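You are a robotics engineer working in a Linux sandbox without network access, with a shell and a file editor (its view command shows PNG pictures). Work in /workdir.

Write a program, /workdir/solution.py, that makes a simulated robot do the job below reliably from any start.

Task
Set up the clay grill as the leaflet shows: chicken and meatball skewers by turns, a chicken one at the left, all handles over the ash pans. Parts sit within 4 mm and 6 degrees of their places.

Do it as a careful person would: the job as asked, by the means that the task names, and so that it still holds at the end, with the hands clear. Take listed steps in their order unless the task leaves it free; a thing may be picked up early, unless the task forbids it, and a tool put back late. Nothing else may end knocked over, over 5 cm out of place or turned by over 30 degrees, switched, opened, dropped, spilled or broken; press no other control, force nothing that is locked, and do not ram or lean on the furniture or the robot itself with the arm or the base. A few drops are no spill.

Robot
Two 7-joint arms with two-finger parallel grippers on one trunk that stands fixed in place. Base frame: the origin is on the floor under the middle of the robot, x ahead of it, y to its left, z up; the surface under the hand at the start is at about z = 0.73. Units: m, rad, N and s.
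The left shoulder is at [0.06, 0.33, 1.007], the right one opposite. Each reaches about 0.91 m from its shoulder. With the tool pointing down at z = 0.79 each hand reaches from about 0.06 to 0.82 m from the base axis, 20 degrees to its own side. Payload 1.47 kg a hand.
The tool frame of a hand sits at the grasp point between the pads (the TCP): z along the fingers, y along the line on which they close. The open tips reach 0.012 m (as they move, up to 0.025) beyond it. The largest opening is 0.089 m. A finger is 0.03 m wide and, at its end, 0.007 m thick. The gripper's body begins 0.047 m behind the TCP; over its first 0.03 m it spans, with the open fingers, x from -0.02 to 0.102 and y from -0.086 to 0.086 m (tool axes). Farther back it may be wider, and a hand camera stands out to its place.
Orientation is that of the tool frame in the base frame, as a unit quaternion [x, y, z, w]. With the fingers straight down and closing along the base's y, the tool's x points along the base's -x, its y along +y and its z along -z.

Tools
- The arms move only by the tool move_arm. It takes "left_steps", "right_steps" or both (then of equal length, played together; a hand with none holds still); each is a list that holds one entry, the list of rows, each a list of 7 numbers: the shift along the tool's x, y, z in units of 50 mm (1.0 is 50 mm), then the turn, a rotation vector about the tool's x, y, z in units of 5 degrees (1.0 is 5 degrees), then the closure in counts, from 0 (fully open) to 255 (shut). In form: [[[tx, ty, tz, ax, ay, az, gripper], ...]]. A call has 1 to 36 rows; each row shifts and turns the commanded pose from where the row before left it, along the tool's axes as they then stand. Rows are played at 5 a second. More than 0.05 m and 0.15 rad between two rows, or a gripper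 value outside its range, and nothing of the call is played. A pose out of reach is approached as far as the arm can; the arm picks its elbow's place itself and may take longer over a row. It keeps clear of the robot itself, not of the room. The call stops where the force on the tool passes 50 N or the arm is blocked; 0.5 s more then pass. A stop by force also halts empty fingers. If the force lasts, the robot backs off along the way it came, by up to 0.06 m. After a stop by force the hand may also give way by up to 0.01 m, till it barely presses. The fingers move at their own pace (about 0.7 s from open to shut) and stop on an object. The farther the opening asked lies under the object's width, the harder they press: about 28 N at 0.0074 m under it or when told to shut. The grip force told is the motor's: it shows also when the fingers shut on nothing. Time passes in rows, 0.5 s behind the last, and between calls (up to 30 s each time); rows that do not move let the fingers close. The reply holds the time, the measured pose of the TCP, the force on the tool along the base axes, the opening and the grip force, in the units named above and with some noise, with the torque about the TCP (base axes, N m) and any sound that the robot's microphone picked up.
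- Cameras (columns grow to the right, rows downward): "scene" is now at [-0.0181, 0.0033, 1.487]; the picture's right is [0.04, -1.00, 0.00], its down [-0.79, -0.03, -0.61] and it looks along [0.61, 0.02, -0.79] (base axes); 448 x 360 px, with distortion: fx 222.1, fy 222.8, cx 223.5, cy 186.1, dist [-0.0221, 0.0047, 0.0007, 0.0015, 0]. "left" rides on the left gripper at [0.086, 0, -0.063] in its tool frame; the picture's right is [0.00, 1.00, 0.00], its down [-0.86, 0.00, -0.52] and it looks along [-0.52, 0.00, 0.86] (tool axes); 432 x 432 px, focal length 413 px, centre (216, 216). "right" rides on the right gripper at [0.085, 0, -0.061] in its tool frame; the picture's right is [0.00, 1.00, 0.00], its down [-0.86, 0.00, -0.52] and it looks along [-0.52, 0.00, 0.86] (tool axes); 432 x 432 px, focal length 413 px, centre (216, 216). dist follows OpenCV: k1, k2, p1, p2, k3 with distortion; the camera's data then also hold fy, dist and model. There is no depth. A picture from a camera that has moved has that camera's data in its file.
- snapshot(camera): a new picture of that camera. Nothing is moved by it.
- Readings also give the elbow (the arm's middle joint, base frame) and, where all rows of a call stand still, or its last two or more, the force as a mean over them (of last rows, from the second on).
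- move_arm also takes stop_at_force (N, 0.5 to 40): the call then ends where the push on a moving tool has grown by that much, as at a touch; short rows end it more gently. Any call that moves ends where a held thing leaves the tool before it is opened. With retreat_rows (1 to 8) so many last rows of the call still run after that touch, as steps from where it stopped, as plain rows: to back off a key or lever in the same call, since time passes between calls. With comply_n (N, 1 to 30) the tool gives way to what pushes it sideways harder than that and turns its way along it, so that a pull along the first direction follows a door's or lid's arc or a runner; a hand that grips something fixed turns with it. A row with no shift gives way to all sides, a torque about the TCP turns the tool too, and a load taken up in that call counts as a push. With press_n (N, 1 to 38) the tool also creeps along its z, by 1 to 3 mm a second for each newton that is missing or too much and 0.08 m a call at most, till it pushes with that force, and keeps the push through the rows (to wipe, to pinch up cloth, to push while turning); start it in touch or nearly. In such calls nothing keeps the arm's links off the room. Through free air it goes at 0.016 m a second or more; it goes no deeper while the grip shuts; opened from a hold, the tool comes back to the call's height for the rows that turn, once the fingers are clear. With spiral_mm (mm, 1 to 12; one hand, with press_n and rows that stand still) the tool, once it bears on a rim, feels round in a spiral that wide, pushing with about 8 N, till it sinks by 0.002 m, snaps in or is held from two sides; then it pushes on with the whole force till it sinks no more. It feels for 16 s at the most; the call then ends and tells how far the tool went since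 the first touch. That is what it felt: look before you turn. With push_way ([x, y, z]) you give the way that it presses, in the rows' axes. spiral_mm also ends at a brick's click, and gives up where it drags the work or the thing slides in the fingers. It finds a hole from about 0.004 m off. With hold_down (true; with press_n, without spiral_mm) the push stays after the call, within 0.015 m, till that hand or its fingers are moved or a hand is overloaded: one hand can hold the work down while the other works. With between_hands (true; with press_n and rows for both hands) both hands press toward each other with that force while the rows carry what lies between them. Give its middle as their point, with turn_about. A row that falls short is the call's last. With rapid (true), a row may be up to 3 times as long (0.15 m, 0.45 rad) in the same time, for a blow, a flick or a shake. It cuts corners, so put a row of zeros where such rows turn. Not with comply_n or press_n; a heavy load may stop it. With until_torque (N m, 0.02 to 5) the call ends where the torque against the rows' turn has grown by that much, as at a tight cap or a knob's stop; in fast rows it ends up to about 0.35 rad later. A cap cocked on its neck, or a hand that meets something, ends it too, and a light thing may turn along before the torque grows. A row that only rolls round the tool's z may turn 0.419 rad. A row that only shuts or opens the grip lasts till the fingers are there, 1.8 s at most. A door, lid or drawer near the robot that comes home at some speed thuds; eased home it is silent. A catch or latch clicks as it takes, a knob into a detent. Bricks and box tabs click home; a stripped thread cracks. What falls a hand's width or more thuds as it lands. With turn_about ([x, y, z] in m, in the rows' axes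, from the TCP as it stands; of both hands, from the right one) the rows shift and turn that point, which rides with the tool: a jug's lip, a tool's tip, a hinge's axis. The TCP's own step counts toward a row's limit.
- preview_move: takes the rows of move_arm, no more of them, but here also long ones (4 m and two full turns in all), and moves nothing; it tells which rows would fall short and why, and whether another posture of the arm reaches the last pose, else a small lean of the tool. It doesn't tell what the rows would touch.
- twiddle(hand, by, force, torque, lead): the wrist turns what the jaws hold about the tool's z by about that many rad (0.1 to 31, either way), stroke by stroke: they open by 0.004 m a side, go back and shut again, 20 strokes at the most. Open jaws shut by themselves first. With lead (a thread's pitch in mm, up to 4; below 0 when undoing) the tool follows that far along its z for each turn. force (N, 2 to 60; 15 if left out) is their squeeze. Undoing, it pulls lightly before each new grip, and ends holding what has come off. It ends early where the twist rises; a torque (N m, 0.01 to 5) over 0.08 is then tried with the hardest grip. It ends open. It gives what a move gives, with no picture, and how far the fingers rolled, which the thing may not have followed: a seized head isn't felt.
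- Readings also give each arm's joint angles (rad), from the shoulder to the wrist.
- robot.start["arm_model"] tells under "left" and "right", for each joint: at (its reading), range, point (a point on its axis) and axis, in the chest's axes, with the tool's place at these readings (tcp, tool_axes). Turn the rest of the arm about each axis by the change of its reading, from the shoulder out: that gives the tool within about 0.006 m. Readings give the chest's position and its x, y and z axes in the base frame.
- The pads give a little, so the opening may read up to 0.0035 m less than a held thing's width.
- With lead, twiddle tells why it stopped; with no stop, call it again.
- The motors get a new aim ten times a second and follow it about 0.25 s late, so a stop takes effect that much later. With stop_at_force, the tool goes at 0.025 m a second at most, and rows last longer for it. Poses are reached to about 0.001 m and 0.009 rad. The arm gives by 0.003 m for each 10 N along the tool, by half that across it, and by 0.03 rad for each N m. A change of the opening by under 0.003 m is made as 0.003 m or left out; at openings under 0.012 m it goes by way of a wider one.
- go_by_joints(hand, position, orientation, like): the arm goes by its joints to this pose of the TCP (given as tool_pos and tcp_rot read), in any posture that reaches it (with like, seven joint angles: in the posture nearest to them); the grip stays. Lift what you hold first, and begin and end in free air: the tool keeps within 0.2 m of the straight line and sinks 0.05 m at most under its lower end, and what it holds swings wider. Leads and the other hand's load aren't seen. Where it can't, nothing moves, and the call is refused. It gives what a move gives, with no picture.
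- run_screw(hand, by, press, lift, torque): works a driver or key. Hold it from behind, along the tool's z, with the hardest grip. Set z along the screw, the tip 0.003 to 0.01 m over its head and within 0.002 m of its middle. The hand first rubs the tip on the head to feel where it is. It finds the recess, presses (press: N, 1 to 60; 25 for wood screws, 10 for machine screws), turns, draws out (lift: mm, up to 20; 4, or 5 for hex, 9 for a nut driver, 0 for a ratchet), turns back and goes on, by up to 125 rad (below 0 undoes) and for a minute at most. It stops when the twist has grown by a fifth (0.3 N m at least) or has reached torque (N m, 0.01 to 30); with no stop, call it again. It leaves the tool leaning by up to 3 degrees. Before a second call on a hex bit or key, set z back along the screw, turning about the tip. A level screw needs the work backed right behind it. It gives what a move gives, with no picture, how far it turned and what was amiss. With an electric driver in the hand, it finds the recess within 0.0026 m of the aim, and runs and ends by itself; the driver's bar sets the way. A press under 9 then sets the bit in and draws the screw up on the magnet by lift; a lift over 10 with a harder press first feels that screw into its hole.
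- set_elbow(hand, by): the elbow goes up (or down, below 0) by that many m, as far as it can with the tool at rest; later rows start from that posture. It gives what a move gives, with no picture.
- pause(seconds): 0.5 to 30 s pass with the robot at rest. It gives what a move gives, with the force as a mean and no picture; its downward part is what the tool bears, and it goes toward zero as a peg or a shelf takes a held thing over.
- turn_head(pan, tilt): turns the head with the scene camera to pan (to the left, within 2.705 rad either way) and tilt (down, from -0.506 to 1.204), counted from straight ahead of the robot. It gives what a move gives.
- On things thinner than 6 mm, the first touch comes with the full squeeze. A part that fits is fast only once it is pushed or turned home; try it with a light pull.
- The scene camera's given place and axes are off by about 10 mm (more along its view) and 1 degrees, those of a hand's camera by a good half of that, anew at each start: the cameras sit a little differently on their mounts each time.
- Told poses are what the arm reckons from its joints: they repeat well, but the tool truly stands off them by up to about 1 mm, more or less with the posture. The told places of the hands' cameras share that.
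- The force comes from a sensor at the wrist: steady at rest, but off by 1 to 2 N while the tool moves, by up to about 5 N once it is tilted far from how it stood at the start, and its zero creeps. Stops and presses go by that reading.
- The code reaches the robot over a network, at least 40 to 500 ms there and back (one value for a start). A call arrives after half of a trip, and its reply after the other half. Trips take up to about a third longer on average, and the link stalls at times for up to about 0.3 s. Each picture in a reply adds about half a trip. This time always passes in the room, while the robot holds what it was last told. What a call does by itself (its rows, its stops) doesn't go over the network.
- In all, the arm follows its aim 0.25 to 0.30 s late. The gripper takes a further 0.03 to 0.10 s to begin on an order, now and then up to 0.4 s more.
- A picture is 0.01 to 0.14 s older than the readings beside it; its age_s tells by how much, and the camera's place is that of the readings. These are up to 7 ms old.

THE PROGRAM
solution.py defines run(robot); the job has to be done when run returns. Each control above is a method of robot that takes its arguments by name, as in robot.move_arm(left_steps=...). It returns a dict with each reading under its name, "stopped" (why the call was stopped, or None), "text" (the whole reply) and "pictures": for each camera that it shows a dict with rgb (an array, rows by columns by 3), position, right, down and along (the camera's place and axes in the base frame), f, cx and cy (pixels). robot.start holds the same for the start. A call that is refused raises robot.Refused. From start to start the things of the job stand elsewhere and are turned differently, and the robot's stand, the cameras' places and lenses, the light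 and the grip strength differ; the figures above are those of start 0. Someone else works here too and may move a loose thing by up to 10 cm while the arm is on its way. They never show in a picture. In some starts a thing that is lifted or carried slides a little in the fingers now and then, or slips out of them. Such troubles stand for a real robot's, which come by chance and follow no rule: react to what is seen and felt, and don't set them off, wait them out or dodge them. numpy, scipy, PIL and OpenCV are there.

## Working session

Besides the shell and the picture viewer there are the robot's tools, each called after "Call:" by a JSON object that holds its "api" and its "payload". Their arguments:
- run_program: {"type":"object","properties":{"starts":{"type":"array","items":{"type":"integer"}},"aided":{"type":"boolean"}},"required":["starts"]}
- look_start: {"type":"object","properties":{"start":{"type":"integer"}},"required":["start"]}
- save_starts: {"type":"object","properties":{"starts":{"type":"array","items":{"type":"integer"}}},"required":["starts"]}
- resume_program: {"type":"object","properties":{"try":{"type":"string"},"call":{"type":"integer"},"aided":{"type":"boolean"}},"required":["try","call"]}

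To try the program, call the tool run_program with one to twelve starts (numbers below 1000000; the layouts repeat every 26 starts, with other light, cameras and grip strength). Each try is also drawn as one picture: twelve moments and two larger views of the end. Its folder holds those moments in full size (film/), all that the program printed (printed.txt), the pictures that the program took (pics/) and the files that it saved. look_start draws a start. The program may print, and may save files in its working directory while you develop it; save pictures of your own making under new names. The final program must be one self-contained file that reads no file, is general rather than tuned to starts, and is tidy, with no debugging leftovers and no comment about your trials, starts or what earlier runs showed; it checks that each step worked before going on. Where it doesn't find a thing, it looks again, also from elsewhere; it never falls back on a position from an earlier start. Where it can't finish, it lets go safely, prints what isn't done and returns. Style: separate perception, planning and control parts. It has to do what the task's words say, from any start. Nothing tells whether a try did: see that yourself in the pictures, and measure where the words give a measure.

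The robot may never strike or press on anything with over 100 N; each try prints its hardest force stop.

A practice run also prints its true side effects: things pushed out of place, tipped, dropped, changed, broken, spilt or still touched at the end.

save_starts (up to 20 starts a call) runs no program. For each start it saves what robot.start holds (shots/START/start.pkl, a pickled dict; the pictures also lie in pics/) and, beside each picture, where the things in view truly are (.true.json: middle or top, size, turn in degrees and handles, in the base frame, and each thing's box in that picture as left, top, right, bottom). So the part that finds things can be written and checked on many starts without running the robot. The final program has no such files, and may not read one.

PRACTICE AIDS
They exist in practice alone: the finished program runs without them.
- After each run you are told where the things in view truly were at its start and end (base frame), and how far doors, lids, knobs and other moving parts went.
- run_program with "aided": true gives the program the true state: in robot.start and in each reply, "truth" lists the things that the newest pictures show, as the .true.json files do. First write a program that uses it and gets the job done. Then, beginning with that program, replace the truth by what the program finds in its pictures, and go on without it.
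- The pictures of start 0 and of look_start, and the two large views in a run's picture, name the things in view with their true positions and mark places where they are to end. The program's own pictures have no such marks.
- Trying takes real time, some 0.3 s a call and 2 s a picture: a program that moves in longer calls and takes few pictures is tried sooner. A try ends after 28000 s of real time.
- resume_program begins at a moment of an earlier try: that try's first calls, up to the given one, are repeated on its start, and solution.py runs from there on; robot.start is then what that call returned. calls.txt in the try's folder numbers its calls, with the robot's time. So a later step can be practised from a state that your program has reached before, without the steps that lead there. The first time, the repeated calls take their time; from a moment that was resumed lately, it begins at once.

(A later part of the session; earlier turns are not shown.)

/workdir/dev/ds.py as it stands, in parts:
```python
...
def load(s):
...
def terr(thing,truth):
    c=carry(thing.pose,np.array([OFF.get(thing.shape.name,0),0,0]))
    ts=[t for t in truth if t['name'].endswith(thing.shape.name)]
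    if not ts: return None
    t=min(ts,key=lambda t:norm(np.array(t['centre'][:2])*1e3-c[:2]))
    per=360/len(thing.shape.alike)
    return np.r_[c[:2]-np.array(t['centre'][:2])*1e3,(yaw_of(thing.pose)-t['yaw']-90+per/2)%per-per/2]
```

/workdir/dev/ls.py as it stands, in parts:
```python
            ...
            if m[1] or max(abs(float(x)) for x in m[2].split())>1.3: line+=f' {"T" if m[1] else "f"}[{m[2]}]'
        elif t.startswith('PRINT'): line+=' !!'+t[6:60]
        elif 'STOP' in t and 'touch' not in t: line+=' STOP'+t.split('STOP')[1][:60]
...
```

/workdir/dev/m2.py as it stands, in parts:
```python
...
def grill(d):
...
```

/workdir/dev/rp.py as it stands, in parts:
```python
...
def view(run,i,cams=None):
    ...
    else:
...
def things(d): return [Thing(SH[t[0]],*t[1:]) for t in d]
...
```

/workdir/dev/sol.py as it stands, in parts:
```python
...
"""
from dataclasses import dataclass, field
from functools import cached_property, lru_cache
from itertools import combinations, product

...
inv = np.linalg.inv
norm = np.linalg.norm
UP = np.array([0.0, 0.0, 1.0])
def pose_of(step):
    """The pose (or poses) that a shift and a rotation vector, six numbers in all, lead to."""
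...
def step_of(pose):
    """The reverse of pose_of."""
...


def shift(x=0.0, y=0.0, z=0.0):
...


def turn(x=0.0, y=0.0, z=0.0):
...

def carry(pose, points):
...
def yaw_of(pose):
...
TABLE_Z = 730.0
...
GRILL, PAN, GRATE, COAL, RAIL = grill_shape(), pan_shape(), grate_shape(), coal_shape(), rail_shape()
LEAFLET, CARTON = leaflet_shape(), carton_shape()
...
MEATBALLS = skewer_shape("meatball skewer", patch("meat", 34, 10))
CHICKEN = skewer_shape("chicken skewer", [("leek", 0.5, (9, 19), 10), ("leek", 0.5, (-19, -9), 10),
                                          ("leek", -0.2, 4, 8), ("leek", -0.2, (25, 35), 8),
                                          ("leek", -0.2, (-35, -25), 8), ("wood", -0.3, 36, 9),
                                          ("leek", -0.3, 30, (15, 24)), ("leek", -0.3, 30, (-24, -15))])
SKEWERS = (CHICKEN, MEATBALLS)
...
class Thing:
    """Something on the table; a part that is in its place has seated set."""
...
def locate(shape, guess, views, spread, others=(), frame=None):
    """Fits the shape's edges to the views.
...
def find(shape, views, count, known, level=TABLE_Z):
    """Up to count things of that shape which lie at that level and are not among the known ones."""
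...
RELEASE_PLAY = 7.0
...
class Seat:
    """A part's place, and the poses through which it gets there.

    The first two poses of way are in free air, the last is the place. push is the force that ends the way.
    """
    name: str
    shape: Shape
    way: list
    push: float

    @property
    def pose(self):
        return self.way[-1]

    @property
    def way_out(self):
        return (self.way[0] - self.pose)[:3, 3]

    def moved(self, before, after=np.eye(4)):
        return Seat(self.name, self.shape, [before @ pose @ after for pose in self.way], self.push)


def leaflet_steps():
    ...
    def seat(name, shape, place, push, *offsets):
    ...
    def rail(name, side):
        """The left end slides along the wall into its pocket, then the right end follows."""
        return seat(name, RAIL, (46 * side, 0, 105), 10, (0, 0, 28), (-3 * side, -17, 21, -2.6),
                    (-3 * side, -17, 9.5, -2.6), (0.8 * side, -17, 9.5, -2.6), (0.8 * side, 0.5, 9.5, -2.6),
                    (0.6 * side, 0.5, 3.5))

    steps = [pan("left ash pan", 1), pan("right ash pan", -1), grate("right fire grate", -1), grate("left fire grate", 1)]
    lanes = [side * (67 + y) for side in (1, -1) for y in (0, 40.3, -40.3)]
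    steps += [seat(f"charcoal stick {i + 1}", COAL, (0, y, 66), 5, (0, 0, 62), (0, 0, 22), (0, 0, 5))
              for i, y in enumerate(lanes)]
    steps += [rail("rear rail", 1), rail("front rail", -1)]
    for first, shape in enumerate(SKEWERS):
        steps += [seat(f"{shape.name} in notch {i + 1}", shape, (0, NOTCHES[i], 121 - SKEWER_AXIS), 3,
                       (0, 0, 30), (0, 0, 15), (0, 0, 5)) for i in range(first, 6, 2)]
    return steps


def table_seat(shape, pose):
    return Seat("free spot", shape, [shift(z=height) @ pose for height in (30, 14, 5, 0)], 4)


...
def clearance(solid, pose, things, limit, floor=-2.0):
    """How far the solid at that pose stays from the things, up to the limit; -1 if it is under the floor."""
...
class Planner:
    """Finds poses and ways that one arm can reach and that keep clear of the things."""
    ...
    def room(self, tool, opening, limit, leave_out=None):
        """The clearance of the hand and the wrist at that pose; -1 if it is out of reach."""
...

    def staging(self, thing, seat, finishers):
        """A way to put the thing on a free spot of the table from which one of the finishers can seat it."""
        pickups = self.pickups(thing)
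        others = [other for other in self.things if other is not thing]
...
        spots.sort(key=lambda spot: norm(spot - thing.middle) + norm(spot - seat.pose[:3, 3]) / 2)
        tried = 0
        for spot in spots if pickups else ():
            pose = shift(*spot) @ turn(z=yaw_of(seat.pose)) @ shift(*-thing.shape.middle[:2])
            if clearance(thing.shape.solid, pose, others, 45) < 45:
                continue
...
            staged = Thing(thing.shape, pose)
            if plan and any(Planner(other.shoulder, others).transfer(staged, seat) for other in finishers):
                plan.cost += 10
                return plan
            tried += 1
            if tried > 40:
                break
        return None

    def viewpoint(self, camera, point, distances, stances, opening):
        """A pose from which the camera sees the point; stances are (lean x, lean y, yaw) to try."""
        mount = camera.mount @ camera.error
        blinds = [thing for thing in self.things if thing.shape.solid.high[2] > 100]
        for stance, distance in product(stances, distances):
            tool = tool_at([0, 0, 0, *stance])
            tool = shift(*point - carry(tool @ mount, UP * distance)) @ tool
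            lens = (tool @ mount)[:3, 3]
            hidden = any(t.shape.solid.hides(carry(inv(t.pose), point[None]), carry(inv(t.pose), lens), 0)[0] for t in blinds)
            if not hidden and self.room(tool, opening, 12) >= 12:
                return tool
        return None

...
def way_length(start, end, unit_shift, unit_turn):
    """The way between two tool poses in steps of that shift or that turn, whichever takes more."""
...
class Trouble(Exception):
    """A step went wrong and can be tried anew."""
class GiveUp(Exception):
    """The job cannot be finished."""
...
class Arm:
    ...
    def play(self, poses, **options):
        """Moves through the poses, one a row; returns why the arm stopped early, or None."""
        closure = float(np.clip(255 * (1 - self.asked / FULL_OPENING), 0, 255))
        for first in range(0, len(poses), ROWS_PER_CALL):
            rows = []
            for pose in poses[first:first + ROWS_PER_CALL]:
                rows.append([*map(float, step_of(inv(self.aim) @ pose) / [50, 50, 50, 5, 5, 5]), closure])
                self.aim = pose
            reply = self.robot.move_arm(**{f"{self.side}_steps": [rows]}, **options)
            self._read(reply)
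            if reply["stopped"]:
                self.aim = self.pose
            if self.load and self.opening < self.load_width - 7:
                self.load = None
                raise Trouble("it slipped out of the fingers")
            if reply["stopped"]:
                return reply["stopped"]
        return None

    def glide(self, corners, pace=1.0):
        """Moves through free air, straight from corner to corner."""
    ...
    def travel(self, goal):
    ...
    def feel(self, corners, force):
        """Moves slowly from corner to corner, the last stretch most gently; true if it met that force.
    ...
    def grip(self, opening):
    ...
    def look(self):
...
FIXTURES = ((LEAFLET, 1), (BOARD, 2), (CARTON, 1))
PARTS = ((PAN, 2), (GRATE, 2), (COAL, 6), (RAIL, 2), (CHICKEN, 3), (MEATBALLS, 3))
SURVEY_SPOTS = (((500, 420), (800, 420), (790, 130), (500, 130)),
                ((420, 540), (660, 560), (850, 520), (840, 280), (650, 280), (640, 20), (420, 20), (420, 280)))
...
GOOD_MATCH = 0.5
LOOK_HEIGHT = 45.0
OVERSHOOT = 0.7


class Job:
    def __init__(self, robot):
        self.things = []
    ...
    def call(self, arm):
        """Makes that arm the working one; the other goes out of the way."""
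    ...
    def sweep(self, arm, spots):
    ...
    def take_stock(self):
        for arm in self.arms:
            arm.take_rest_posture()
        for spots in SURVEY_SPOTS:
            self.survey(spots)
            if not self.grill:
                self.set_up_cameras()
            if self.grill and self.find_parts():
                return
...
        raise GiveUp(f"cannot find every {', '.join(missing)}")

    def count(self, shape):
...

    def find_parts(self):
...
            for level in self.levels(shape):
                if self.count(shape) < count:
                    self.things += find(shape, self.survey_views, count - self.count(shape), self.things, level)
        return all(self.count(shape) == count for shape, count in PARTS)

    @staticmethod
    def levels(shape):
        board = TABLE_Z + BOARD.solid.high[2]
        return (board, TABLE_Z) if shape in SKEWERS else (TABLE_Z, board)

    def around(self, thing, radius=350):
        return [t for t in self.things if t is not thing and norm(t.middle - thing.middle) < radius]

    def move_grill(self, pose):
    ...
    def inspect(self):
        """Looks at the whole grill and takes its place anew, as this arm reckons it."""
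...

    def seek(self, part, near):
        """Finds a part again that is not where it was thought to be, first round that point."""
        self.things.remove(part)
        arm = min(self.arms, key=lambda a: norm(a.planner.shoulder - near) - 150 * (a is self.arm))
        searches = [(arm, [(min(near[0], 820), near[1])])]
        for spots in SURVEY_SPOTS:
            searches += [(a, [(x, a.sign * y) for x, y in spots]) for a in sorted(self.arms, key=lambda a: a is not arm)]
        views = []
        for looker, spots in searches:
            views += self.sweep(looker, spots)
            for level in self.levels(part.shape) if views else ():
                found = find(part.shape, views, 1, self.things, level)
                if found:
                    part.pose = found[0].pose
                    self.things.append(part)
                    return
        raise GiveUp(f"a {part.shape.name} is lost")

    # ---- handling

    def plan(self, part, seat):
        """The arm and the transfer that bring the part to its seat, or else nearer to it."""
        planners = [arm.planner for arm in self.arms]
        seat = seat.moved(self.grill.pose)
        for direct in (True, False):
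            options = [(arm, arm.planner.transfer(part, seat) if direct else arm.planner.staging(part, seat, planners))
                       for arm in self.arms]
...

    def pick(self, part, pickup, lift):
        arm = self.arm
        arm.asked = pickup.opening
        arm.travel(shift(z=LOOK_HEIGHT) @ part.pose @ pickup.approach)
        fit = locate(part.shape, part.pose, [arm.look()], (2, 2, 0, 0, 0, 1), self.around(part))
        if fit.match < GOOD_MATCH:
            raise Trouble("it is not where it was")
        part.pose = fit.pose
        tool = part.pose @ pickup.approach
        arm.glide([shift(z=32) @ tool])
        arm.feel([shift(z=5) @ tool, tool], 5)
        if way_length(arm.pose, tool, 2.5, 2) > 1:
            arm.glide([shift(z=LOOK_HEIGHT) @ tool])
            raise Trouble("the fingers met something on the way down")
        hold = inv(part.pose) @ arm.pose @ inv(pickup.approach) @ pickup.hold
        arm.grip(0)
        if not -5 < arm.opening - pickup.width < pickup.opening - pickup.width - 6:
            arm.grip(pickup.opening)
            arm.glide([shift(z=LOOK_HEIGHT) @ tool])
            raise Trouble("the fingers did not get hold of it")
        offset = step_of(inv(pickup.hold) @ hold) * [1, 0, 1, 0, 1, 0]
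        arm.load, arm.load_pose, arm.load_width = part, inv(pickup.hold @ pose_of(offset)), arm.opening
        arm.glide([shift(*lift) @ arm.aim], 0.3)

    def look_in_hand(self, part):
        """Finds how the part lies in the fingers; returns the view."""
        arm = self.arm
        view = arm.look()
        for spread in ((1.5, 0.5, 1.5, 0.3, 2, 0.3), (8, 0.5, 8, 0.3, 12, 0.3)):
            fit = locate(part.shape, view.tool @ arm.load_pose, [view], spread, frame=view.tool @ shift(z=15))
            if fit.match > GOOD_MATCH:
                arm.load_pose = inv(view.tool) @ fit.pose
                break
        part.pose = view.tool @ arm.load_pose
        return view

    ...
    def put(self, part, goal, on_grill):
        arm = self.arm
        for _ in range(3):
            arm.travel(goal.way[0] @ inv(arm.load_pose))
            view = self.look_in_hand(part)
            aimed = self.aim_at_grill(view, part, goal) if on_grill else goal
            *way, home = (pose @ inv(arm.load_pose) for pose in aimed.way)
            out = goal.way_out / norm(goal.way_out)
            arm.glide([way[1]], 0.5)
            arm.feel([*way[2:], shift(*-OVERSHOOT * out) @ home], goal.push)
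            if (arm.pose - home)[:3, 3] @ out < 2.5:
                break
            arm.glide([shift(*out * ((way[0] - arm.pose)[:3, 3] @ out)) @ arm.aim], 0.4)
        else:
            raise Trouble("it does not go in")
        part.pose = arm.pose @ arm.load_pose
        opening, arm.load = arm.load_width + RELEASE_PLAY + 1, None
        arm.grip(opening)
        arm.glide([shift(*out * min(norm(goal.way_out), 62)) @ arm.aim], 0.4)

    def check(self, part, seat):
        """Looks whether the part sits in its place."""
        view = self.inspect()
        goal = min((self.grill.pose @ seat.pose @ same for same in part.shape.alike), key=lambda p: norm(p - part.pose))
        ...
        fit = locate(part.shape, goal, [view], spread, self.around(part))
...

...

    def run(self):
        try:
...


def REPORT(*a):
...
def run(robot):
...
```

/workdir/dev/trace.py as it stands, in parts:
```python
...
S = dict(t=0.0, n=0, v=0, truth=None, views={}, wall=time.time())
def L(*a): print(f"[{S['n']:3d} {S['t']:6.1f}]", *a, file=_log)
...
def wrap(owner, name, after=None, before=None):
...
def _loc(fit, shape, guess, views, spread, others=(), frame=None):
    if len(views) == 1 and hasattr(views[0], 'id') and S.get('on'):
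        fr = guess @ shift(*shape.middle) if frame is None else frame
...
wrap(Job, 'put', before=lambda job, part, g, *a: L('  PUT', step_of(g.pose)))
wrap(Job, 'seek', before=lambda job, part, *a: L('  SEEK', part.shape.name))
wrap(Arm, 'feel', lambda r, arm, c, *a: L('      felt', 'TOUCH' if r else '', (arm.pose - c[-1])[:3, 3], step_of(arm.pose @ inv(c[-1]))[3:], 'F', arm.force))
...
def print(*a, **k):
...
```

View /tmp/m.png

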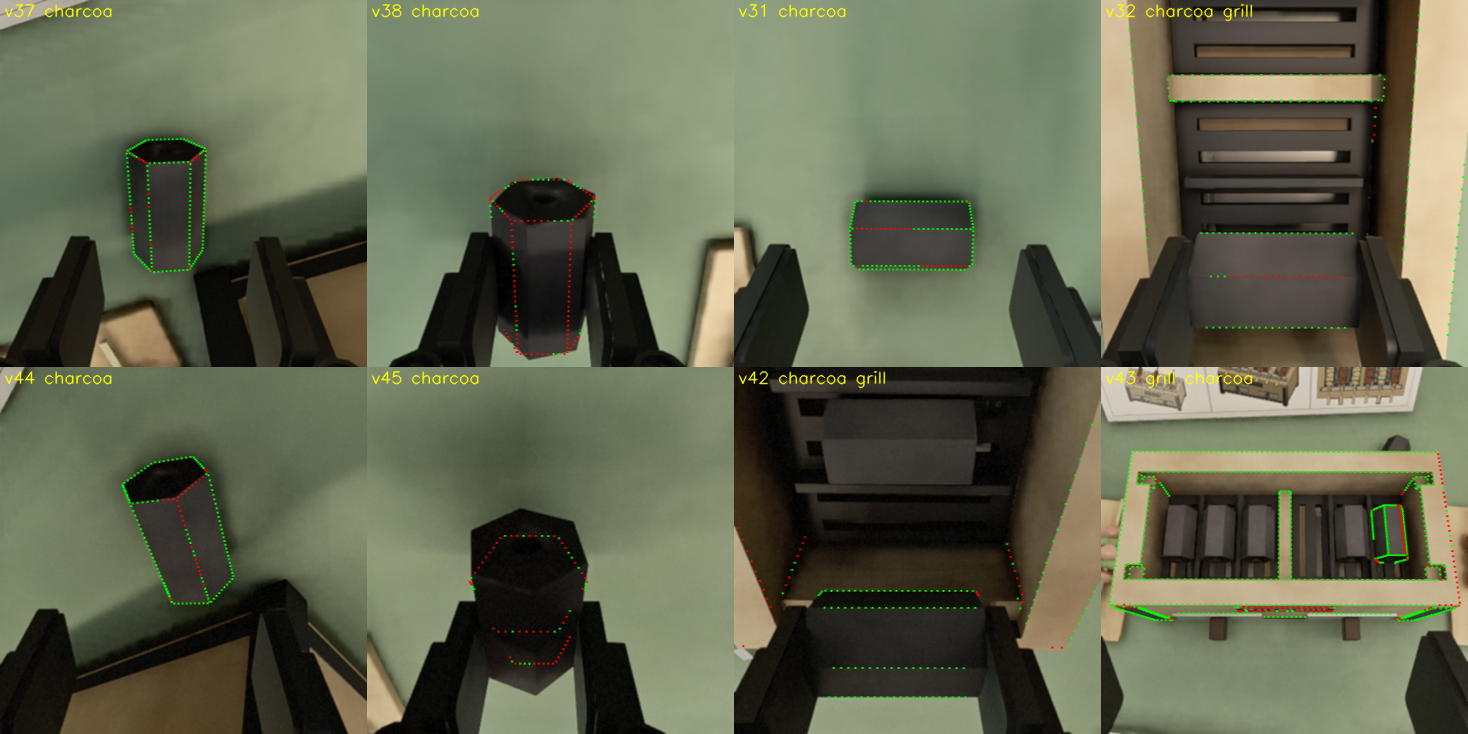

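```bash
cd /workdir && python3 - <<'EOF'
p='src/d_planning.py'; s=open(p).read()
s=s.replace('''    The first two poses of way are in free air, the last is the place. push is the force that ends the way.
    """
    name: str
    shape: Shape
    way: list
    push: float
''','''    The first two poses of way are in free air, the last is the place. push is the force that ends
    the way, and it may end short by slack.
    """
    name: str
    shape: Shape
    way: list
    push: float
    slack: float = 2.8
''')
s=s.replace("return Seat(self.name, self.shape, [before @ pose @ after for pose in self.way], self.push)","return replace(self, way=[before @ pose @ after for pose in self.way])")
s=s.replace("COAL, (0, y, 66), 5,","COAL, (0, y, 66.8), 5,")
s=s.replace("for height in (30, 14, 5, 0)], 4)","for height in (34, 20, 8, 0)], 4, slack=14)")
open(p,'w').write(s)
p='src/a_geometry.py'; s=open(p).read()
s=s.replace("import dataclass, field","import dataclass, replace")
open(p,'w').write(s)

p='src/f_job.py'; s=open(p).read()
a=s.index('    def find_parts('); b=s.index('    @staticmethod')
s=s[:a]+'''    def missing(self):
        return [shape for shape, count in PARTS if self.count(shape) < count]

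    def find_things(self, views):
        for shape, count in FIXTURES + PARTS:
            for level in self.levels(shape):
                if self.count(shape) < count:
                    self.things += find(shape, views, count - self.count(shape), self.things, level)

'''+s[b:]
s=s.replace('''            if self.grill and self.find_parts():
                return
        missing = [shape.name for shape, count in PARTS if self.count(shape) < count] if self.grill else ["grill"]
        raise GiveUp(f"cannot find every {', '.join(missing)}")
''','''            if self.grill:
                self.find_things(self.survey_views)
                if not self.missing():
                    return
        raise GiveUp(f"cannot find a {self.missing()[0].name if self.grill else GRILL.name}")
''')
a=s.index('    def seek('); b=s.index('    # ---- handling')
s=s[:a]+'''    def forget_moved(self, views):
        """Drops the loose things whose places the views show to be empty."""
        for thing in list(self.things):
            if not thing.seated and thing.shape not in (GRILL, LEAFLET, CARTON):
                fit = locate(thing.shape, thing.pose, views, (1, 1, 0, 0, 0, 0.5), self.around(thing))
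                if fit.points > 0.3 * len(thing.shape.points) and fit.match < 0.3:
                    self.things.remove(thing)

    def seek(self, near):
        """Looks for the parts that are not where they were thought to be, first round that point."""
        arm = min(self.arms, key=lambda a: norm(a.planner.shoulder - near) - 150 * (a is self.arm))
        searches = [(arm, [(min(near[0], 820), near[1])])]
        for spots in SURVEY_SPOTS:
            searches += [(a, [(x, a.sign * y) for x, y in spots]) for a in sorted(self.arms, key=lambda a: a is not arm)]
        views = []
        for looker, spots in searches:
            views += self.sweep(looker, spots)
            if views:
                self.forget_moved(views)
                self.find_things(views)
                if not self.missing():
                    return
        raise GiveUp(f"a {self.missing()[0].name} is lost")

'''+s[b:]
a=s.index('    def pick('); b=s.index('    def look_in_hand(')
s=s[:a]+'''    def pick(self, part, pickup, lift):
        """Takes hold of the part and lifts it; false if it lies so far off that the grasp needs a new plan."""
        arm = self.arm
        arm.asked = pickup.opening
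        arm.travel(shift(z=LOOK_HEIGHT) @ part.pose @ pickup.approach)
        fit = locate(part.shape, part.pose, [arm.look()], (4, 4, 0, 0, 0, 2), self.around(part))
        if fit.match < GOOD_MATCH:
            raise Trouble("it is not where it was")
        error = way_length(part.pose @ pickup.approach, fit.pose @ pickup.approach, 3, 2)
        part.pose = fit.pose
        if error > 1:
            return False
        tool = part.pose @ pickup.approach
        arm.glide([shift(z=32) @ tool])
        arm.feel([shift(z=5) @ tool, tool], 5)
        if way_length(arm.pose, tool, 2.5, 2) > 1:
            arm.glide([shift(z=LOOK_HEIGHT) @ tool])
            raise Trouble("the fingers met something on the way down")
        error = step_of(inv(tool) @ arm.pose) * [1, 0, 1, 0, 1, 0]
        arm.grip(0)
        if not -5.5 < arm.opening - pickup.width < pickup.opening - pickup.width - 5:
            arm.grip(pickup.opening)
            arm.glide([shift(z=LOOK_HEIGHT) @ tool])
            raise Trouble("the fingers did not get hold of it")
        arm.load, arm.load_pose, arm.load_width = part, inv(pickup.hold @ pose_of(error)), arm.opening
        arm.glide([shift(*lift) @ arm.aim], 0.3)
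        return True

'''+s[b:]
s=s.replace("@ out < 2.5:","@ out < goal.slack:")
s=s.replace("opening, arm.load = arm.load_width + RELEASE_PLAY + 1, None","opening, arm.load = max(arm.load_width, arm.opening) + RELEASE_PLAY + 1, None")
a=s.index('    def check('); b=s.index('    def run(')
s=s[:a]+'''    def sits(self, part, seat, view):
        """Whether the view shows the part in that seat. The part's pose is taken from the view."""
        goal = min((self.grill.pose @ seat.pose @ same for same in part.shape.alike), key=lambda p: norm(p - part.pose))
        middle = shift(*part.shape.middle)
        for spread in (SEAT_PLAY[part.shape], (6, 6, 6, 6, 6, 6)):
            fit = locate(part.shape, goal, [view], spread, self.around(part))
            off = step_of(inv(goal @ middle) @ fit.pose @ middle)
            REPORT(part, fit, off)
            if fit.match > GOOD_MATCH:
                part.pose = fit.pose
                return norm(off[:3]) < 3 and norm(off[3:]) < 4
        raise Trouble("it is not to be seen in its place")

    def choose(self, seat):
        """The loose part for that seat: one that lies at it, else the outermost one on its side."""
        loose = [thing for thing in self.things if thing.shape is seat.shape and not thing.seated]
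        place = carry(self.grill.pose @ seat.pose, seat.shape.middle)
        side = np.sign(seat.pose[1, 3]) if seat.shape not in SKEWERS else 0

        def merit(thing):
            aside = thing.middle[1] - self.grill.middle[1]
            return (side * aside if side else abs(aside)) + 1000 * self.on_grill(thing) - 0.01 * norm(thing.middle - place)

        return max(loose, key=merit)

    def on_grill(self, thing):
        x, y, z = carry(inv(self.grill.pose), thing.middle)
        return z > 30 and abs(x) < 130 and abs(y) < 155

    def set_down(self):
        """Puts what the hand holds on a free spot of the table."""
        arm = self.arm
        self.put(arm.load, arm.planner.free_spot(arm.load, arm.load_pose, arm.load_width), False)

    def install(self, seat):
        part = None
        for _ in range(12):
            try:
                part = part or self.choose(seat)
                arm, transfer, direct = self.plan(part, seat)
                self.call(arm)
                lift = seat.moved(self.grill.pose).way_out if self.on_grill(part) else UP * LOOK_HEIGHT
                if self.pick(part, transfer.pickup, lift):
                    self.put(part, transfer.goal, direct)
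                    if direct and self.sits(part, seat, self.inspect()):
                        part.seated = True
                        return
            except Trouble as trouble:
                print(f"{seat.name}: {trouble}")
                if self.arm.load:
                    self.set_down()
                else:
                    self.things.remove(part)
                    self.seek(part.middle)
                    part = None
        raise GiveUp(f"the {seat.name} does not go into its place")

'''+s[b:]
s=s.replace("OVERSHOOT = 0.7\n",'''OVERSHOOT = 0.7
FLAT_PLAY = (3, 3, 0, 0, 0, 2)
SEAT_PLAY = {PAN: (4, 0.7, 0, 0, 0, 0.3), GRATE: FLAT_PLAY, COAL: FLAT_PLAY, RAIL: (1, 1.5, 3, 1.2, 0, 0.3),
             CHICKEN: FLAT_PLAY, MEATBALLS: FLAT_PLAY}
''')
open(p,'w').write(s)

p='src/e_control.py'; s=open(p).read()
s=s.replace('''                self.load = None
                raise Trouble("it slipped''','''                self.load.pose, self.load = self.pose @ self.load_pose, None
                raise Trouble("it slipped''')
open(p,'w').write(s)

p='src/d_planning.py'; s=open(p).read()
a=s.index('    def staging('); b=s.index('    def viewpoint(')
s=s[:a]+'''    def free_spots(self, thing, yaw, toward):
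        """Poses on the table with room round the thing, the nearest to it and to that point first."""
        others = [other for other in self.things if other is not thing]
        spots = [np.array([x, y, TABLE_Z]) for x in range(390, 730, 30) for y in range(-510, 540, 30)]
        for spot in sorted(spots, key=lambda spot: norm(spot - thing.middle) + norm(spot - toward) / 2):
            pose = shift(*spot) @ turn(z=yaw) @ shift(*-thing.shape.middle[:2])
            if clearance(thing.shape.solid, pose, others, 45) >= 45:
                yield pose

    def free_spot(self, thing, load_pose, width):
        """A seat on the table for the thing that the hand holds."""
        for pose in self.free_spots(thing, 0 if thing.shape.facing else yaw_of(thing.pose), self.shoulder):
            if self.room(pose @ inv(load_pose), width + RELEASE_PLAY, 7, thing) > 1:
                return table_seat(thing.shape, pose)
        return None

    def staging(self, thing, seat, finishers):
        """A way to put the thing on a free spot of the table from which one of the finishers can seat it."""
        pickups = self.pickups(thing)
        others = [other for other in self.things if other is not thing]
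        for pose in islice(self.free_spots(thing, yaw_of(seat.pose), seat.pose[:3, 3]), 40 if pickups else 0):
            plan = self.transfer(thing, table_seat(thing.shape, pose), pickups[:8])
            staged = Thing(thing.shape, pose)
            if plan and any(Planner(other.shoulder, others).transfer(staged, seat) for other in finishers):
                return plan
        return None

'''+s[b:]
s=s.replace("0 if thing.shape.facing else yaw_of(thing.pose)","yaw_of(thing.pose)")
open(p,'w').write(s)
p='src/a_geometry.py'; s=open(p).read()
s=s.replace("combinations, product","combinations, islice, product")
open(p,'w').write(s)
p='dev/trace.py'; s=open(p).read()
s=s.replace("lambda job, part, *a: L('  SEEK', part.shape.name)","lambda job, near, *a: L('  SEEK', near, [m.name for m in job.missing()])")
s=s.replace("if len(views) == 1 and hasattr(views[0], 'id') and S.get('on'):","if len(views) == 1 and hasattr(views[0], 'id') and S.get('on') and not S.get('seek'):")
s+='''
def _seek0(job, *a): S['seek'] = True; S['had'] = list(job.things)
def _seek1(r, job, *a):
    S['seek'] = False
    L('  FOUND', [(t.shape.name, step_of(t.pose)) for t in job.things if t not in S['had']], 'dropped', [t.shape.name for t in S['had'] if t not in job.things])
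wrap(Job, 'seek', _seek1, _seek0)
'''
open(p,'w').write(s)
p='dev/ls.py'; s=open(p).read()
s=s.replace("        elif t.startswith('PRINT')","        elif t.startswith('FOUND'): line+=' '+t.replace('array','')[:120]\n        elif t.startswith('PRINT')")
open(p,'w').write(s)
EOF
cd dev && python3 build.py trace.py && python3 -m pyflakes sol.py 2>/dev/null; python3 -c "import sol"
```

```text
(no output)
```

Call:
{"api": "run_program", "payload": {"starts": [4,5,6,7,8,9], "aided": true}}

```text
start 4: the program ran to its end; ended at 811 s after 417 calls; force stops 0; side effects: none; picture: runs/012_start4/film.png
truly, at the start (base frame, m): clay grill middle [0.622, 0.066, 0.787], turned -96.0 degrees; ash pan middle [0.703, 0.496, 0.742], turned -106.0 degrees; fire grate middle [0.901, 0.396, 0.74], turned -92.0 degrees; charcoal stick middle [0.801, 0.245, 0.744], turned -97.0 degrees; charcoal stick middle [0.766, 0.307, 0.744], turned -99.0 degrees; charcoal stick middle [0.743, 0.389, 0.744], turned -82.0 degrees; skewer rail middle [0.385, 0.078, 0.741], turned -116.0 degrees; ash pan middle [0.521, -0.419, 0.742], turned -79.0 degrees; fire grate middle [0.823, -0.366, 0.74], turned -87.0 degrees; charcoal stick middle [0.765, -0.104, 0.744], turned -91.0 degrees; charcoal stick middle [0.772, -0.212, 0.744], turned -89.0 degrees; charcoal stick middle [0.76, -0.266, 0.744], turned -90.0 degrees; skewer rail middle [0.493, -0.062, 0.741], turned -97.0 degrees; chicken skewer middle [0.614, 0.376, 0.748], turned -90.0 degrees; meatball skewer middle [0.631, -0.171, 0.748], turned -89.0 degrees; chicken skewer middle [0.614, 0.322, 0.748], turned -90.0 degrees
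truly, at the end (base frame, m): clay grill middle [0.622, 0.066, 0.787], turned -96.0 degrees; ash pan middle [0.603, 0.135, 0.777], turned -96.0 degrees; fire grate middle [0.629, 0.133, 0.8], turned -95.0 degrees; charcoal stick middle [0.625, 0.093, 0.811], turned 84.0 degrees; charcoal stick middle [0.633, 0.173, 0.811], turned 84.0 degrees; charcoal stick middle [0.628, 0.132, 0.811], turned -95.0 degrees; skewer rail middle [0.576, 0.071, 0.846], turned -96.0 degrees; ash pan middle [0.59, 0.002, 0.777], turned -96.0 degrees; fire grate middle [0.615, -0.001, 0.8], turned -96.0 degrees; charcoal stick middle [0.62, 0.04, 0.811], turned -95.0 degrees; charcoal stick middle [0.611, -0.041, 0.811], turned 84.0 degrees; charcoal stick middle [0.615, -0.002, 0.811], turned -96.0 degrees; skewer rail middle [0.669, 0.062, 0.846], turned -96.0 degrees; chicken skewer middle [0.618, 0.177, 0.85], turned -96.0 degrees; meatball skewer middle [0.596, -0.042, 0.85], turned -96.0 degrees; chicken skewer middle [0.609, 0.089, 0.85], turned -95.0 degrees
left fire grate: the fingers did not get hold of it
sim 811s calls 417 views 76 wall 1200s

start 5: the program ran to its end; ended at 955 s after 469 calls; force stops 0; side effects: none; picture: runs/012_start5/film.png
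truly, at the start (base frame, m): clay grill middle [0.6, 0.062, 0.787], turned -89.0 degrees; ash pan middle [0.649, 0.499, 0.742], turned -88.0 degrees; fire grate middle [0.825, 0.478, 0.74], turned -101.0 degrees; charcoal stick middle [0.847, 0.286, 0.744], turned -62.0 degrees; charcoal stick middle [0.767, 0.274, 0.744], turned -60.0 degrees; skewer rail middle [0.428, 0.215, 0.741], turned -69.0 degrees; ash pan middle [0.476, -0.379, 0.742], turned -103.0 degrees; fire grate middle [0.769, -0.417, 0.74], turned -89.0 degrees; charcoal stick middle [0.728, -0.085, 0.744], turned -96.0 degrees; charcoal stick middle [0.765, -0.179, 0.744], turned -58.0 degrees; charcoal stick middle [0.754, -0.248, 0.744], turned -69.0 degrees; skewer rail middle [0.402, -0.083, 0.741], turned -75.0 degrees; chicken skewer middle [0.617, 0.375, 0.748], turned -88.0 degrees; meatball skewer middle [0.612, -0.152, 0.748], turned -88.0 degrees; chicken skewer middle [0.62, 0.321, 0.748], turned -88.0 degrees; meatball skewer middle [0.614, -0.206, 0.748], turned -88.0 degrees
truly, at the end (base frame, m): clay grill middle [0.6, 0.062, 0.787], turned -89.0 degrees; ash pan middle [0.573, 0.129, 0.777], turned -89.0 degrees; fire grate middle [0.599, 0.128, 0.8], turned -89.0 degrees; charcoal stick middle [0.6, 0.09, 0.811], turned 91.0 degrees; charcoal stick middle [0.599, 0.129, 0.811], turned -89.0 degrees; charcoal stick middle [0.598, 0.169, 0.811], turned -89.0 degrees; skewer rail middle [0.646, 0.064, 0.846], turned -89.0 degrees; ash pan middle [0.573, -0.006, 0.777], turned -89.0 degrees; fire grate middle [0.602, -0.006, 0.8], turned -89.0 degrees; charcoal stick middle [0.6, 0.035, 0.811], turned 91.0 degrees; charcoal stick middle [0.602, -0.045, 0.811], turned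 -89.0 degrees; charcoal stick middle [0.6, -0.005, 0.811], turned 91.0 degrees; skewer rail middle [0.554, 0.061, 0.846], turned -89.0 degrees; chicken skewer middle [0.583, 0.172, 0.85], turned -89.0 degrees; meatball skewer middle [0.586, -0.048, 0.85], turned -89.0 degrees; chicken skewer middle [0.584, 0.083, 0.85], turned -89.0 degrees
charcoal stick 1: it slipped out of the fingers
charcoal stick 1: it slipped out of the fingers
charcoal stick 3: it slipped out of the fingers
sim 955s calls 469 views 85 wall 1484s

start 6: the program ran to its end; ended at 747 s after 415 calls; force stops 0; side effects: none; picture: runs/012_start6/film.png
truly, at the start (base frame, m): clay grill middle [0.65, 0.05, 0.787], turned -90.0 degrees; ash pan middle [0.571, 0.519, 0.742], turned -57.0 degrees; fire grate middle [0.78, 0.519, 0.74], turned -61.0 degrees; charcoal stick middle [0.767, 0.24, 0.744], turned -85.0 degrees; charcoal stick middle [0.761, 0.296, 0.744], turned -86.0 degrees; charcoal stick middle [0.761, 0.378, 0.744], turned -88.0 degrees; skewer rail middle [0.396, 0.089, 0.741], turned -68.0 degrees; ash pan middle [0.506, -0.406, 0.742], turned -67.0 degrees; fire grate middle [0.749, -0.43, 0.74], turned -83.0 degrees; charcoal stick middle [0.846, -0.102, 0.744], turned -93.0 degrees; charcoal stick middle [0.825, -0.166, 0.744], turned -118.0 degrees; charcoal stick middle [0.777, -0.289, 0.744], turned -98.0 degrees; skewer rail middle [0.479, -0.15, 0.741], turned -91.0 degrees; chicken skewer middle [0.617, 0.373, 0.748], turned -86.0 degrees; meatball skewer middle [0.627, -0.166, 0.748], turned -95.0 degrees; chicken skewer middle [0.621, 0.319, 0.748], turned -86.0 degrees
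truly, at the end (base frame, m): clay grill middle [0.65, 0.05, 0.787], turned -90.0 degrees; ash pan middle [0.624, 0.117, 0.777], turned -90.0 degrees; fire grate middle [0.651, 0.117, 0.8], turned -90.0 degrees; charcoal stick middle [0.651, 0.077, 0.811], turned -90.0 degrees; charcoal stick middle [0.65, 0.157, 0.811], turned -90.0 degrees; charcoal stick middle [0.651, 0.118, 0.811], turned 90.0 degrees; skewer rail middle [0.604, 0.05, 0.846], turned -90.0 degrees; ash pan middle [0.624, -0.016, 0.777], turned -90.0 degrees; fire grate middle [0.65, -0.017, 0.8], turned -90.0 degrees; charcoal stick middle [0.65, 0.021, 0.812], turned 90.0 degrees; charcoal stick middle [0.65, -0.057, 0.811], turned 90.0 degrees; charcoal stick middle [0.65, -0.017, 0.811], turned -90.0 degrees; skewer rail middle [0.696, 0.051, 0.846], turned -90.0 degrees; chicken skewer middle [0.635, 0.16, 0.85], turned -90.0 degrees; meatball skewer middle [0.634, -0.059, 0.85], turned -90.0 degrees; chicken skewer middle [0.635, 0.072, 0.85], turned -90.0 degrees
left ash pan: it slipped out of the fingers
sim 747s calls 415 views 76 wall 1198s

start 7: the program ran to its end; ended at 834 s after 414 calls; force stops 0; side effects: none; picture: runs/012_start7/film.png
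truly, at the start (base frame, m): clay grill middle [0.652, 0.048, 0.787], turned -89.0 degrees; ash pan middle [0.543, 0.523, 0.742], turned -89.0 degrees; fire grate middle [0.743, 0.493, 0.74], turned -85.0 degrees; charcoal stick middle [0.751, 0.244, 0.744], turned -89.0 degrees; charcoal stick middle [0.764, 0.313, 0.744], turned -83.0 degrees; charcoal stick middle [0.753, 0.396, 0.744], turned -94.0 degrees; skewer rail middle [0.414, 0.161, 0.741], turned -110.0 degrees; ash pan middle [0.467, -0.38, 0.742], turned -105.0 degrees; fire grate middle [0.808, -0.392, 0.74], turned -93.0 degrees; charcoal stick middle [0.775, -0.129, 0.744], turned -105.0 degrees; charcoal stick middle [0.862, -0.159, 0.744], turned -127.0 degrees; charcoal stick middle [0.84, -0.242, 0.744], turned -115.0 degrees; skewer rail middle [0.459, -0.148, 0.741], turned -90.0 degrees; chicken skewer middle [0.603, 0.361, 0.748], turned -93.0 degrees; meatball skewer middle [0.617, -0.159, 0.748], turned -89.0 degrees; chicken skewer middle [0.6, 0.307, 0.748], turned -93.0 degrees
truly, at the end (base frame, m): clay grill middle [0.652, 0.048, 0.787], turned -89.0 degrees; ash pan middle [0.625, 0.115, 0.777], turned -89.0 degrees; fire grate middle [0.652, 0.115, 0.8], turned -89.0 degrees; charcoal stick middle [0.652, 0.075, 0.811], turned 91.0 degrees; charcoal stick middle [0.651, 0.155, 0.811], turned -89.0 degrees; charcoal stick middle [0.651, 0.116, 0.811], turned 91.0 degrees; skewer rail middle [0.605, 0.048, 0.846], turned -89.0 degrees; ash pan middle [0.627, -0.019, 0.777], turned -89.0 degrees; fire grate middle [0.653, -0.019, 0.8], turned -89.0 degrees; charcoal stick middle [0.652, 0.021, 0.811], turned -89.0 degrees; charcoal stick middle [0.653, -0.06, 0.811], turned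 91.0 degrees; charcoal stick middle [0.654, -0.02, 0.811], turned 91.0 degrees; skewer rail middle [0.698, 0.05, 0.846], turned -89.0 degrees; chicken skewer middle [0.635, 0.158, 0.85], turned -89.0 degrees; meatball skewer middle [0.638, -0.063, 0.85], turned -89.0 degrees; chicken skewer middle [0.636, 0.069, 0.85], turned -89.0 degrees
sim 834s calls 414 views 75 wall 1283s

start 8: the program ran to its end; ended at 750 s after 423 calls; force stops 0; side effects: none; picture: runs/012_start8/film.png
truly, at the start (base frame, m): clay grill middle [0.604, 0.059, 0.787], turned -85.0 degrees; ash pan middle [0.579, 0.513, 0.742], turned -60.0 degrees; fire grate middle [0.869, 0.425, 0.74], turned -73.0 degrees; charcoal stick middle [0.835, 0.234, 0.744], turned -70.0 degrees; charcoal stick middle [0.744, 0.288, 0.744], turned -95.0 degrees; skewer rail middle [0.386, 0.098, 0.741], turned -71.0 degrees; ash pan middle [0.553, -0.403, 0.742], turned -123.0 degrees; fire grate middle [0.764, -0.386, 0.74], turned -80.0 degrees; charcoal stick middle [0.8, -0.03, 0.744], turned -63.0 degrees; charcoal stick middle [0.8, -0.212, 0.744], turned -103.0 degrees; charcoal stick middle [0.767, -0.268, 0.744], turned -91.0 degrees; skewer rail middle [0.47, -0.129, 0.741], turned -90.0 degrees; chicken skewer middle [0.603, 0.385, 0.748], turned -92.0 degrees; meatball skewer middle [0.627, -0.155, 0.748], turned -90.0 degrees; chicken skewer middle [0.601, 0.331, 0.748], turned -92.0 degrees; meatball skewer middle [0.627, -0.209, 0.748], turned -90.0 degrees
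truly, at the end (base frame, m): clay grill middle [0.604, 0.059, 0.787], turned -85.0 degrees; ash pan middle [0.573, 0.124, 0.777], turned -85.0 degrees; fire grate middle [0.599, 0.126, 0.8], turned -85.0 degrees; charcoal stick middle [0.601, 0.087, 0.811], turned 95.0 degrees; charcoal stick middle [0.595, 0.167, 0.811], turned 95.0 degrees; charcoal stick middle [0.598, 0.127, 0.811], turned 95.0 degrees; skewer rail middle [0.558, 0.056, 0.846], turned -85.0 degrees; ash pan middle [0.585, -0.011, 0.777], turned -85.0 degrees; fire grate middle [0.611, -0.007, 0.8], turned -85.0 degrees; charcoal stick middle [0.608, 0.033, 0.811], turned 95.0 degrees; charcoal stick middle [0.614, -0.048, 0.811], turned 95.0 degrees; charcoal stick middle [0.61, -0.006, 0.811], turned -85.0 degrees; skewer rail middle [0.65, 0.064, 0.846], turned -85.0 degrees; chicken skewer middle [0.581, 0.168, 0.85], turned -85.0 degrees; meatball skewer middle [0.599, -0.051, 0.85], turned -85.0 degrees; chicken skewer middle [0.587, 0.08, 0.85], turned -85.0 degrees
sim 750s calls 423 views 76 wall 1208s

start 9: the program ran to its end; ended at 564 s after 297 calls; force stops 0; side effects: none; picture: runs/012_start9/film.png
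truly, at the start (base frame, m): clay grill middle [0.612, 0.045, 0.787], turned -81.0 degrees; ash pan middle [0.544, 0.514, 0.742], turned -69.0 degrees; fire grate middle [0.779, 0.495, 0.74], turned -119.0 degrees; charcoal stick middle [0.76, 0.225, 0.744], turned -84.0 degrees; charcoal stick middle [0.752, 0.294, 0.744], turned -89.0 degrees; charcoal stick middle [0.762, 0.357, 0.744], turned -95.0 degrees; skewer rail middle [0.416, 0.165, 0.741], turned -100.0 degrees; ash pan middle [0.576, -0.417, 0.742], turned -91.0 degrees; fire grate middle [0.811, -0.386, 0.74], turned -97.0 degrees; charcoal stick middle [0.794, -0.103, 0.744], turned -87.0 degrees; charcoal stick middle [0.824, -0.2, 0.744], turned -122.0 degrees; charcoal stick middle [0.744, -0.235, 0.744], turned -75.0 degrees; skewer rail middle [0.464, -0.137, 0.741], turned -95.0 degrees; chicken skewer middle [0.612, 0.365, 0.748], turned -92.0 degrees; meatball skewer middle [0.6, -0.173, 0.748], turned -85.0 degrees; chicken skewer middle [0.611, 0.311, 0.748], turned -92.0 degrees
truly, at the end (base frame, m): clay grill middle [0.612, 0.045, 0.787], turned -81.0 degrees; ash pan middle [0.577, 0.108, 0.777], turned -82.0 degrees; fire grate middle [0.603, 0.111, 0.8], turned -81.0 degrees; charcoal stick middle [0.609, 0.07, 0.811], turned -81.0 degrees; charcoal stick middle [0.596, 0.151, 0.811], turned -81.0 degrees; charcoal stick middle [0.602, 0.111, 0.811], turned 98.0 degrees; skewer rail middle [0.416, 0.165, 0.741], turned -100.0 degrees; ash pan middle [0.597, -0.025, 0.777], turned -81.0 degrees; fire grate middle [0.623, -0.022, 0.8], turned -81.0 degrees; charcoal stick middle [0.616, 0.018, 0.811], turned 98.0 degrees; charcoal stick middle [0.628, -0.062, 0.811], turned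 99.0 degrees; charcoal stick middle [0.622, -0.022, 0.811], turned 98.0 degrees; skewer rail middle [0.646, 0.124, 0.844], turned -82.0 degrees; chicken skewer middle [0.612, 0.365, 0.748], turned -92.0 degrees; meatball skewer middle [0.6, -0.173, 0.748], turned -85.0 degrees; chicken skewer middle [0.611, 0.311, 0.748], turned -92.0 degrees
charcoal stick 4: it slipped out of the fingers
Stopped: no way to take hold of a skewer rail. Not done: rear rail, front rail, chicken skewer in notch 1, chicken skewer in notch 3, chicken skewer in notch 5, meatball skewer in notch 2, meatball skewer in notch 4, meatball skewer in notch 6.
sim 564s calls 297 views 56 wall 804s
```

```bash
cd /workdir/dev; python3 ls.py 012_start{4,5,6,7,8,9} | grep -E '==|!!|\(|T\[|:[0-9]\(|STOP|\|.*\|.*\|' | cut -c1-520
```

```text
== 012_start4
#106 left fire grate | l d c3.3 w45 v26:.84 !!left fire grate: the fingers did not get hold of it FOUND [('fire grate', ([928.5, 307.1, 730, 0, 0, -1.4]))] dropped [] | l s c2.9 w45 v28:.82 v29:.87 T[-0.2 0 1.1] | l d c0 w45 v30:.91 v31:.71 G:.97 G:.86 v32:.86
#150 coal 1 | l d c4.1 w51.5 v33:.79 v34:.94 G:.79 T[0.2 -0.8 1.8] G:.94 v35:.97
#187 coal 3 | l s c0.7 w33 v39:.91 v40:.85 T[-0.8 0.1 1.2] | l d c2.9 w51.5 v41:.99 v42:.98 G:.93 T[0.1 0.5 1.3] G:.93 v43:.96
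#221 coal 4 | r d c4.4 w51.5 v44:.99 v45:1 G:.92 T[-0.2 -0.1 1.9] G:.93 v46:.96
#345 chicken 5 | l d c1.2 w10 v65:.98 v66:.89(-0.9 0.2 0.2 0 1.8 0.1) G:.94 G:.90 v67:.92(1.8 0.3 0 0 0 0.3)
== 012_start5
#71 right ash pan | r d c0.9 w16 v20:.75 v21:.75 G:0 T[-0.3 -0.5 3.6] G:.91(1.6 0.5 0 0 0 0.3) v22:.73(-1.8 -0.3 0 0 0 0.2)
#90 right fire grate | r d c0.1 w45 v23:.80 v24:.76 G:.90 G:.89 v25:.86(1.8 -0.2 0 0 0 0)
#107 left fire grate | l d c1.1 w45 v26:.79 v27:.83 G:.98 f[1.3 -0.3 4.7] v28:.79(-1.7 0 3.3 0.1 -0.3 -0.1) G:.99 G:.83 v29:.94
#131 coal 1 | l s c1.4 w33 v30:.97 STOP in row 6 (left hand): the held thing left the tool; the com !!charcoal stick 1: it slipped out of the fingers FOUND [('charcoal stick', ([849.4, 291.1, 730, 0, 0, 37.3]))] dropped [] | l s c1.8 w33 v32:.97 STOP in row 6 (left hand): the held thing left the tool; the com !!charcoal stick 1: it slipped out of the fingers FOUND [('charcoal stick', ([831.1, 338.3, 730, 0, 0, 23.6]))] dropped [] | l s c1.0 w33 v34:.97 v35:.95 | l d c3.2 w51.5 v36:1 v37:.98 G:.95 f[0 -0.3 1.7] G:.8
#203 coal 3 | l s c2.2 w33 v42:.81 v43:.64 f[0.7 0.1 2.0] | l d c3.0 w51.5 v44:.89 STOP in row 5 (left hand): the held thing left the tool; the com !!charcoal stick 3: it slipped out of the fingers FOUND [('charcoal stick', ([687.8, 477.2, 730, 0, 0, 2.2]))] dropped [] | l d c3.0 w51.5 v46:.75(1.0 -1.6 0 0 0 -0.2) v47:.95 G:.57(1.6 0.9 0 0 0 0) f[0.3 0.1 2.6] G:.88 v48:.97
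#248 coal 4 | r d c3.2 w51.5 v49:.99 v50:.83(3.8 0 -2.0 0.1 0.5 -0.1) G:.91 T[0.2 1.3 4.8] v51:.90(-3.4 0 2.3 -0.1 -1.3 0.1) G:.89 T[-0.2 0.2 2.0] G:.93 v52:.93
#274 coal 5 | r d c4.5 w51.5 v53:.97 v54:1 G:.72 T[0.5 0.2 1.3] G:.93 v55:.84
#291 coal 6 | r s c4.5 w33 v56:.89 v57:.59 T[0.7 -0.3 2.5] | r d c2.9 w51.5 v58:.99(0.3 -3.4 0 0 0 0.4) | r d c2.9 w51.5 v59:.95 v60:.96 G:.93 f[0.1 -0.1 1.7] G:.93 v61:.98
== 012_start6
#53 left ash pan | l d c0.9 w16 v17:.79 STOP in row 6 (left hand): the held thing left the tool; the com !!left ash pan: it slipped out of the fingers FOUND [('ash pan', ([526.2, 487.7, 730, 0, 0, 33.7]))] dropped [] | l d c0.9 w16 v19:.84 v20:.72 G:0 G:.88 v21:.67
#115 left fire grate | l d c0.4 w45 v28:.84 v29:.80(-1.7 -0.2 6.0 -0.1 0.8 -0.2) G:.99 f[0.1 -0.4 1.4] G:.83 v30:.94
#134 coal 1 | l d c3.8 w51.5 v31:.99 v32:.98 G:.74 T[0.7 0.3 1.6] G:.89 v33:.93
#171 coal 3 | l d c3.6 w51.5 v37:.99 v38:.85 G:.92 T[0.7 -0.1 1.6] G:.90 v39:.95
#206 coal 5 | r s c2.1 w33 v43:.97 v44:.95 | r d c3.3 w51.5 v45:.91 v46:.94(1.0 -0.1 1.7 0.1 -0.5 -0.1) G:.82 G:.86 v47:.74
#240 coal 6 | r s c2.5 w33 v48:.91 v49:.80 f[0.1 0.2 2.1] | r d c3.2 w51.5 v50:.96(0.3 -2.7 0 0 0 0.3) v51:.73(1.0 0 -0.1 0 2.9 0) G:.89 f[0.4 0.1 3.3] G:.86 v52:.93(-0.5 2.1 0 0 0 -0.6)
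#274 rear rail | l d c2.3 w12 v53:.97(-0.3 1.6 0 0 0 0.3) v54:.96 G:.89 f[0.7 0.9 1.6] G:.76 v55:.95
== 012_start7
#70 right ash pan | r d c0.9 w16 v20:.93 v21:.78 G:0 G:.83 v22:.70(2.4 0.2 0 0 0 0)
#125 coal 1 | l d c3.4 w51.5 v29:.99 v30:.89 G:.95 T[0.1 0.1 1.4] G:.89 v31:.98
#181 coal 4 | r s c1.4 w33 v38:.97 v39:.90 | r d c3.3 w51.5 v40:.96 v41:.86(1.4 0 -2.1 -0.1 -0.6 0) G:.82 f[1.0 -0.2 2.8] G:.86 v42:.92
#216 coal 5 | r s c4.6 w33 v43:.94 v44:.67 T[0.2 -0.7 2.7] | r d c3.4 w51.5 v45:.84(0.1 -3.7 0 0 0 -0.4) | r d c3.4 w51.5 v46:.82 v47:1(-1.3 0 2.2 0.1 0 -0.1) G:.84 G:.85 v48:.82
== 012_start8
#89 right fire grate | r d c0.1 w45 v23:.82 v24:.77 G:.84 G:.87 v25:.91(1.6 0.3 0 0 0 0)
#124 coal 1 | l d c3.4 w51.5 v29:1 v30:.89(0.9 0 -0.5 0.1 2.2 -0.1) G:.90 f[0.4 0 2.3] G:.91 v31:.95
#142 coal 2 | l s c1.4 w33 v32:.94 v33:.92(-0.4 0.1 0.6 0.1 -1.6 -0.1) | l d c3.3 w51.5 v34:1 v35:.97(0.3 0 2.7 0 0 0) G:.60 T[0.5 0.3 1.9] G:.91 v36:.94
#176 coal 3 | l d c5.8 w51.5 v37:.70(0.9 -1.7 0 0 0 -0.2) v38:.85 G:.62 T[0.4 0.2 2.3] G:.87(1.6 -0.1 0 0 0 0.1) v39:.95
#247 coal 6 | r s c1.7 w33 v48:.97 f[-1.1 0 -1.5] v49:.73(-0.2 -0.8 -1.4 -0.1 1.7 0) T[-0.1 0 1.9] | r d c2.9 w51.5 v50:1 v51:.90(0 0 3.3 0 -0.2 0) G:.98 G:.93 v52:.97
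#317 chicken 1 | l d c1.0 w10 v59:.96 v60:.92 G:.93 G:.88 v61:.76(1.7 0 0 0 0 0.1)
== 012_start9
#54 left ash pan | l d c0.9 w16 v17:.79 v18:.66(0.5 0.2 0.4 -0.1 -1.9 0.2) G:0 G:.90 v19:.87
#71 right ash pan | r d c0.8 w16 v20:.67 v21:.65 G:0 T[-1.1 -0.5 -0.5] G:.93 v22:.86
#125 coal 1 | l d c3.4 w51.5 v29:.89 v30:.70 G:.92 T[-0.1 0.4 2.3] G:.95 v31:.95
#177 coal 4 | r d c3.3 w51.5 v38:.95 STOP in row 6 (right hand): the held thing left the tool; the co !!charcoal stick 4: it slipped out of the fingers FOUND [('charcoal stick', ([741.7, -232.2, 730, 0, 0, 19.9]))] dropped [] | r d c3.2 w51.5 v40:.94 v41:.92 G:.70 f[0.5 0.1 2.3] G:.91 v42:.92
#206 coal 5 | r s c1.5 w33 v43:.96 v44:.98 T[-0.3 0.1 1.5] | r d c3.3 w51.5 v45:.98 v46:.96 G:.75 T[0.1 -0.2 2.4] G:.93 v47:.92
#240 coal 6 | r s c2.7 w33 v48:.90 v49:.50 v49:.48(-4.2 -0.4 4.6 -0.1 0.4 0) f[0.6 0 1.9] | r d c2.9 w51.5 v50:.99(-0.1 -2.1 0 0 0 0.4) v51:.98 G:.82 f[-0.3 0.9 2.2] G:.92 v52:.97
#274 rear rail | l d c1.8 w12 v53:.76(-5.7 -7.2 0 0 0 -0.7) | l d c1.8 w12 v54:.68 v55:.42(-2.4 0.3 0.5 0 2.5 0.2) v55:.48(-2.2 0.4 7.3 0 10.3 0.1) G:.86 f[0 -0.1 1.4] G:.90 v56:.40(-2.9 -1.8 -4.7 0.6 0 -0.2) v56:.76(-2.1 -13.7 -15.7 8.3 -1.2 -1.5) !!Stopped: no way to take hold of a skewer rail. Not don
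```

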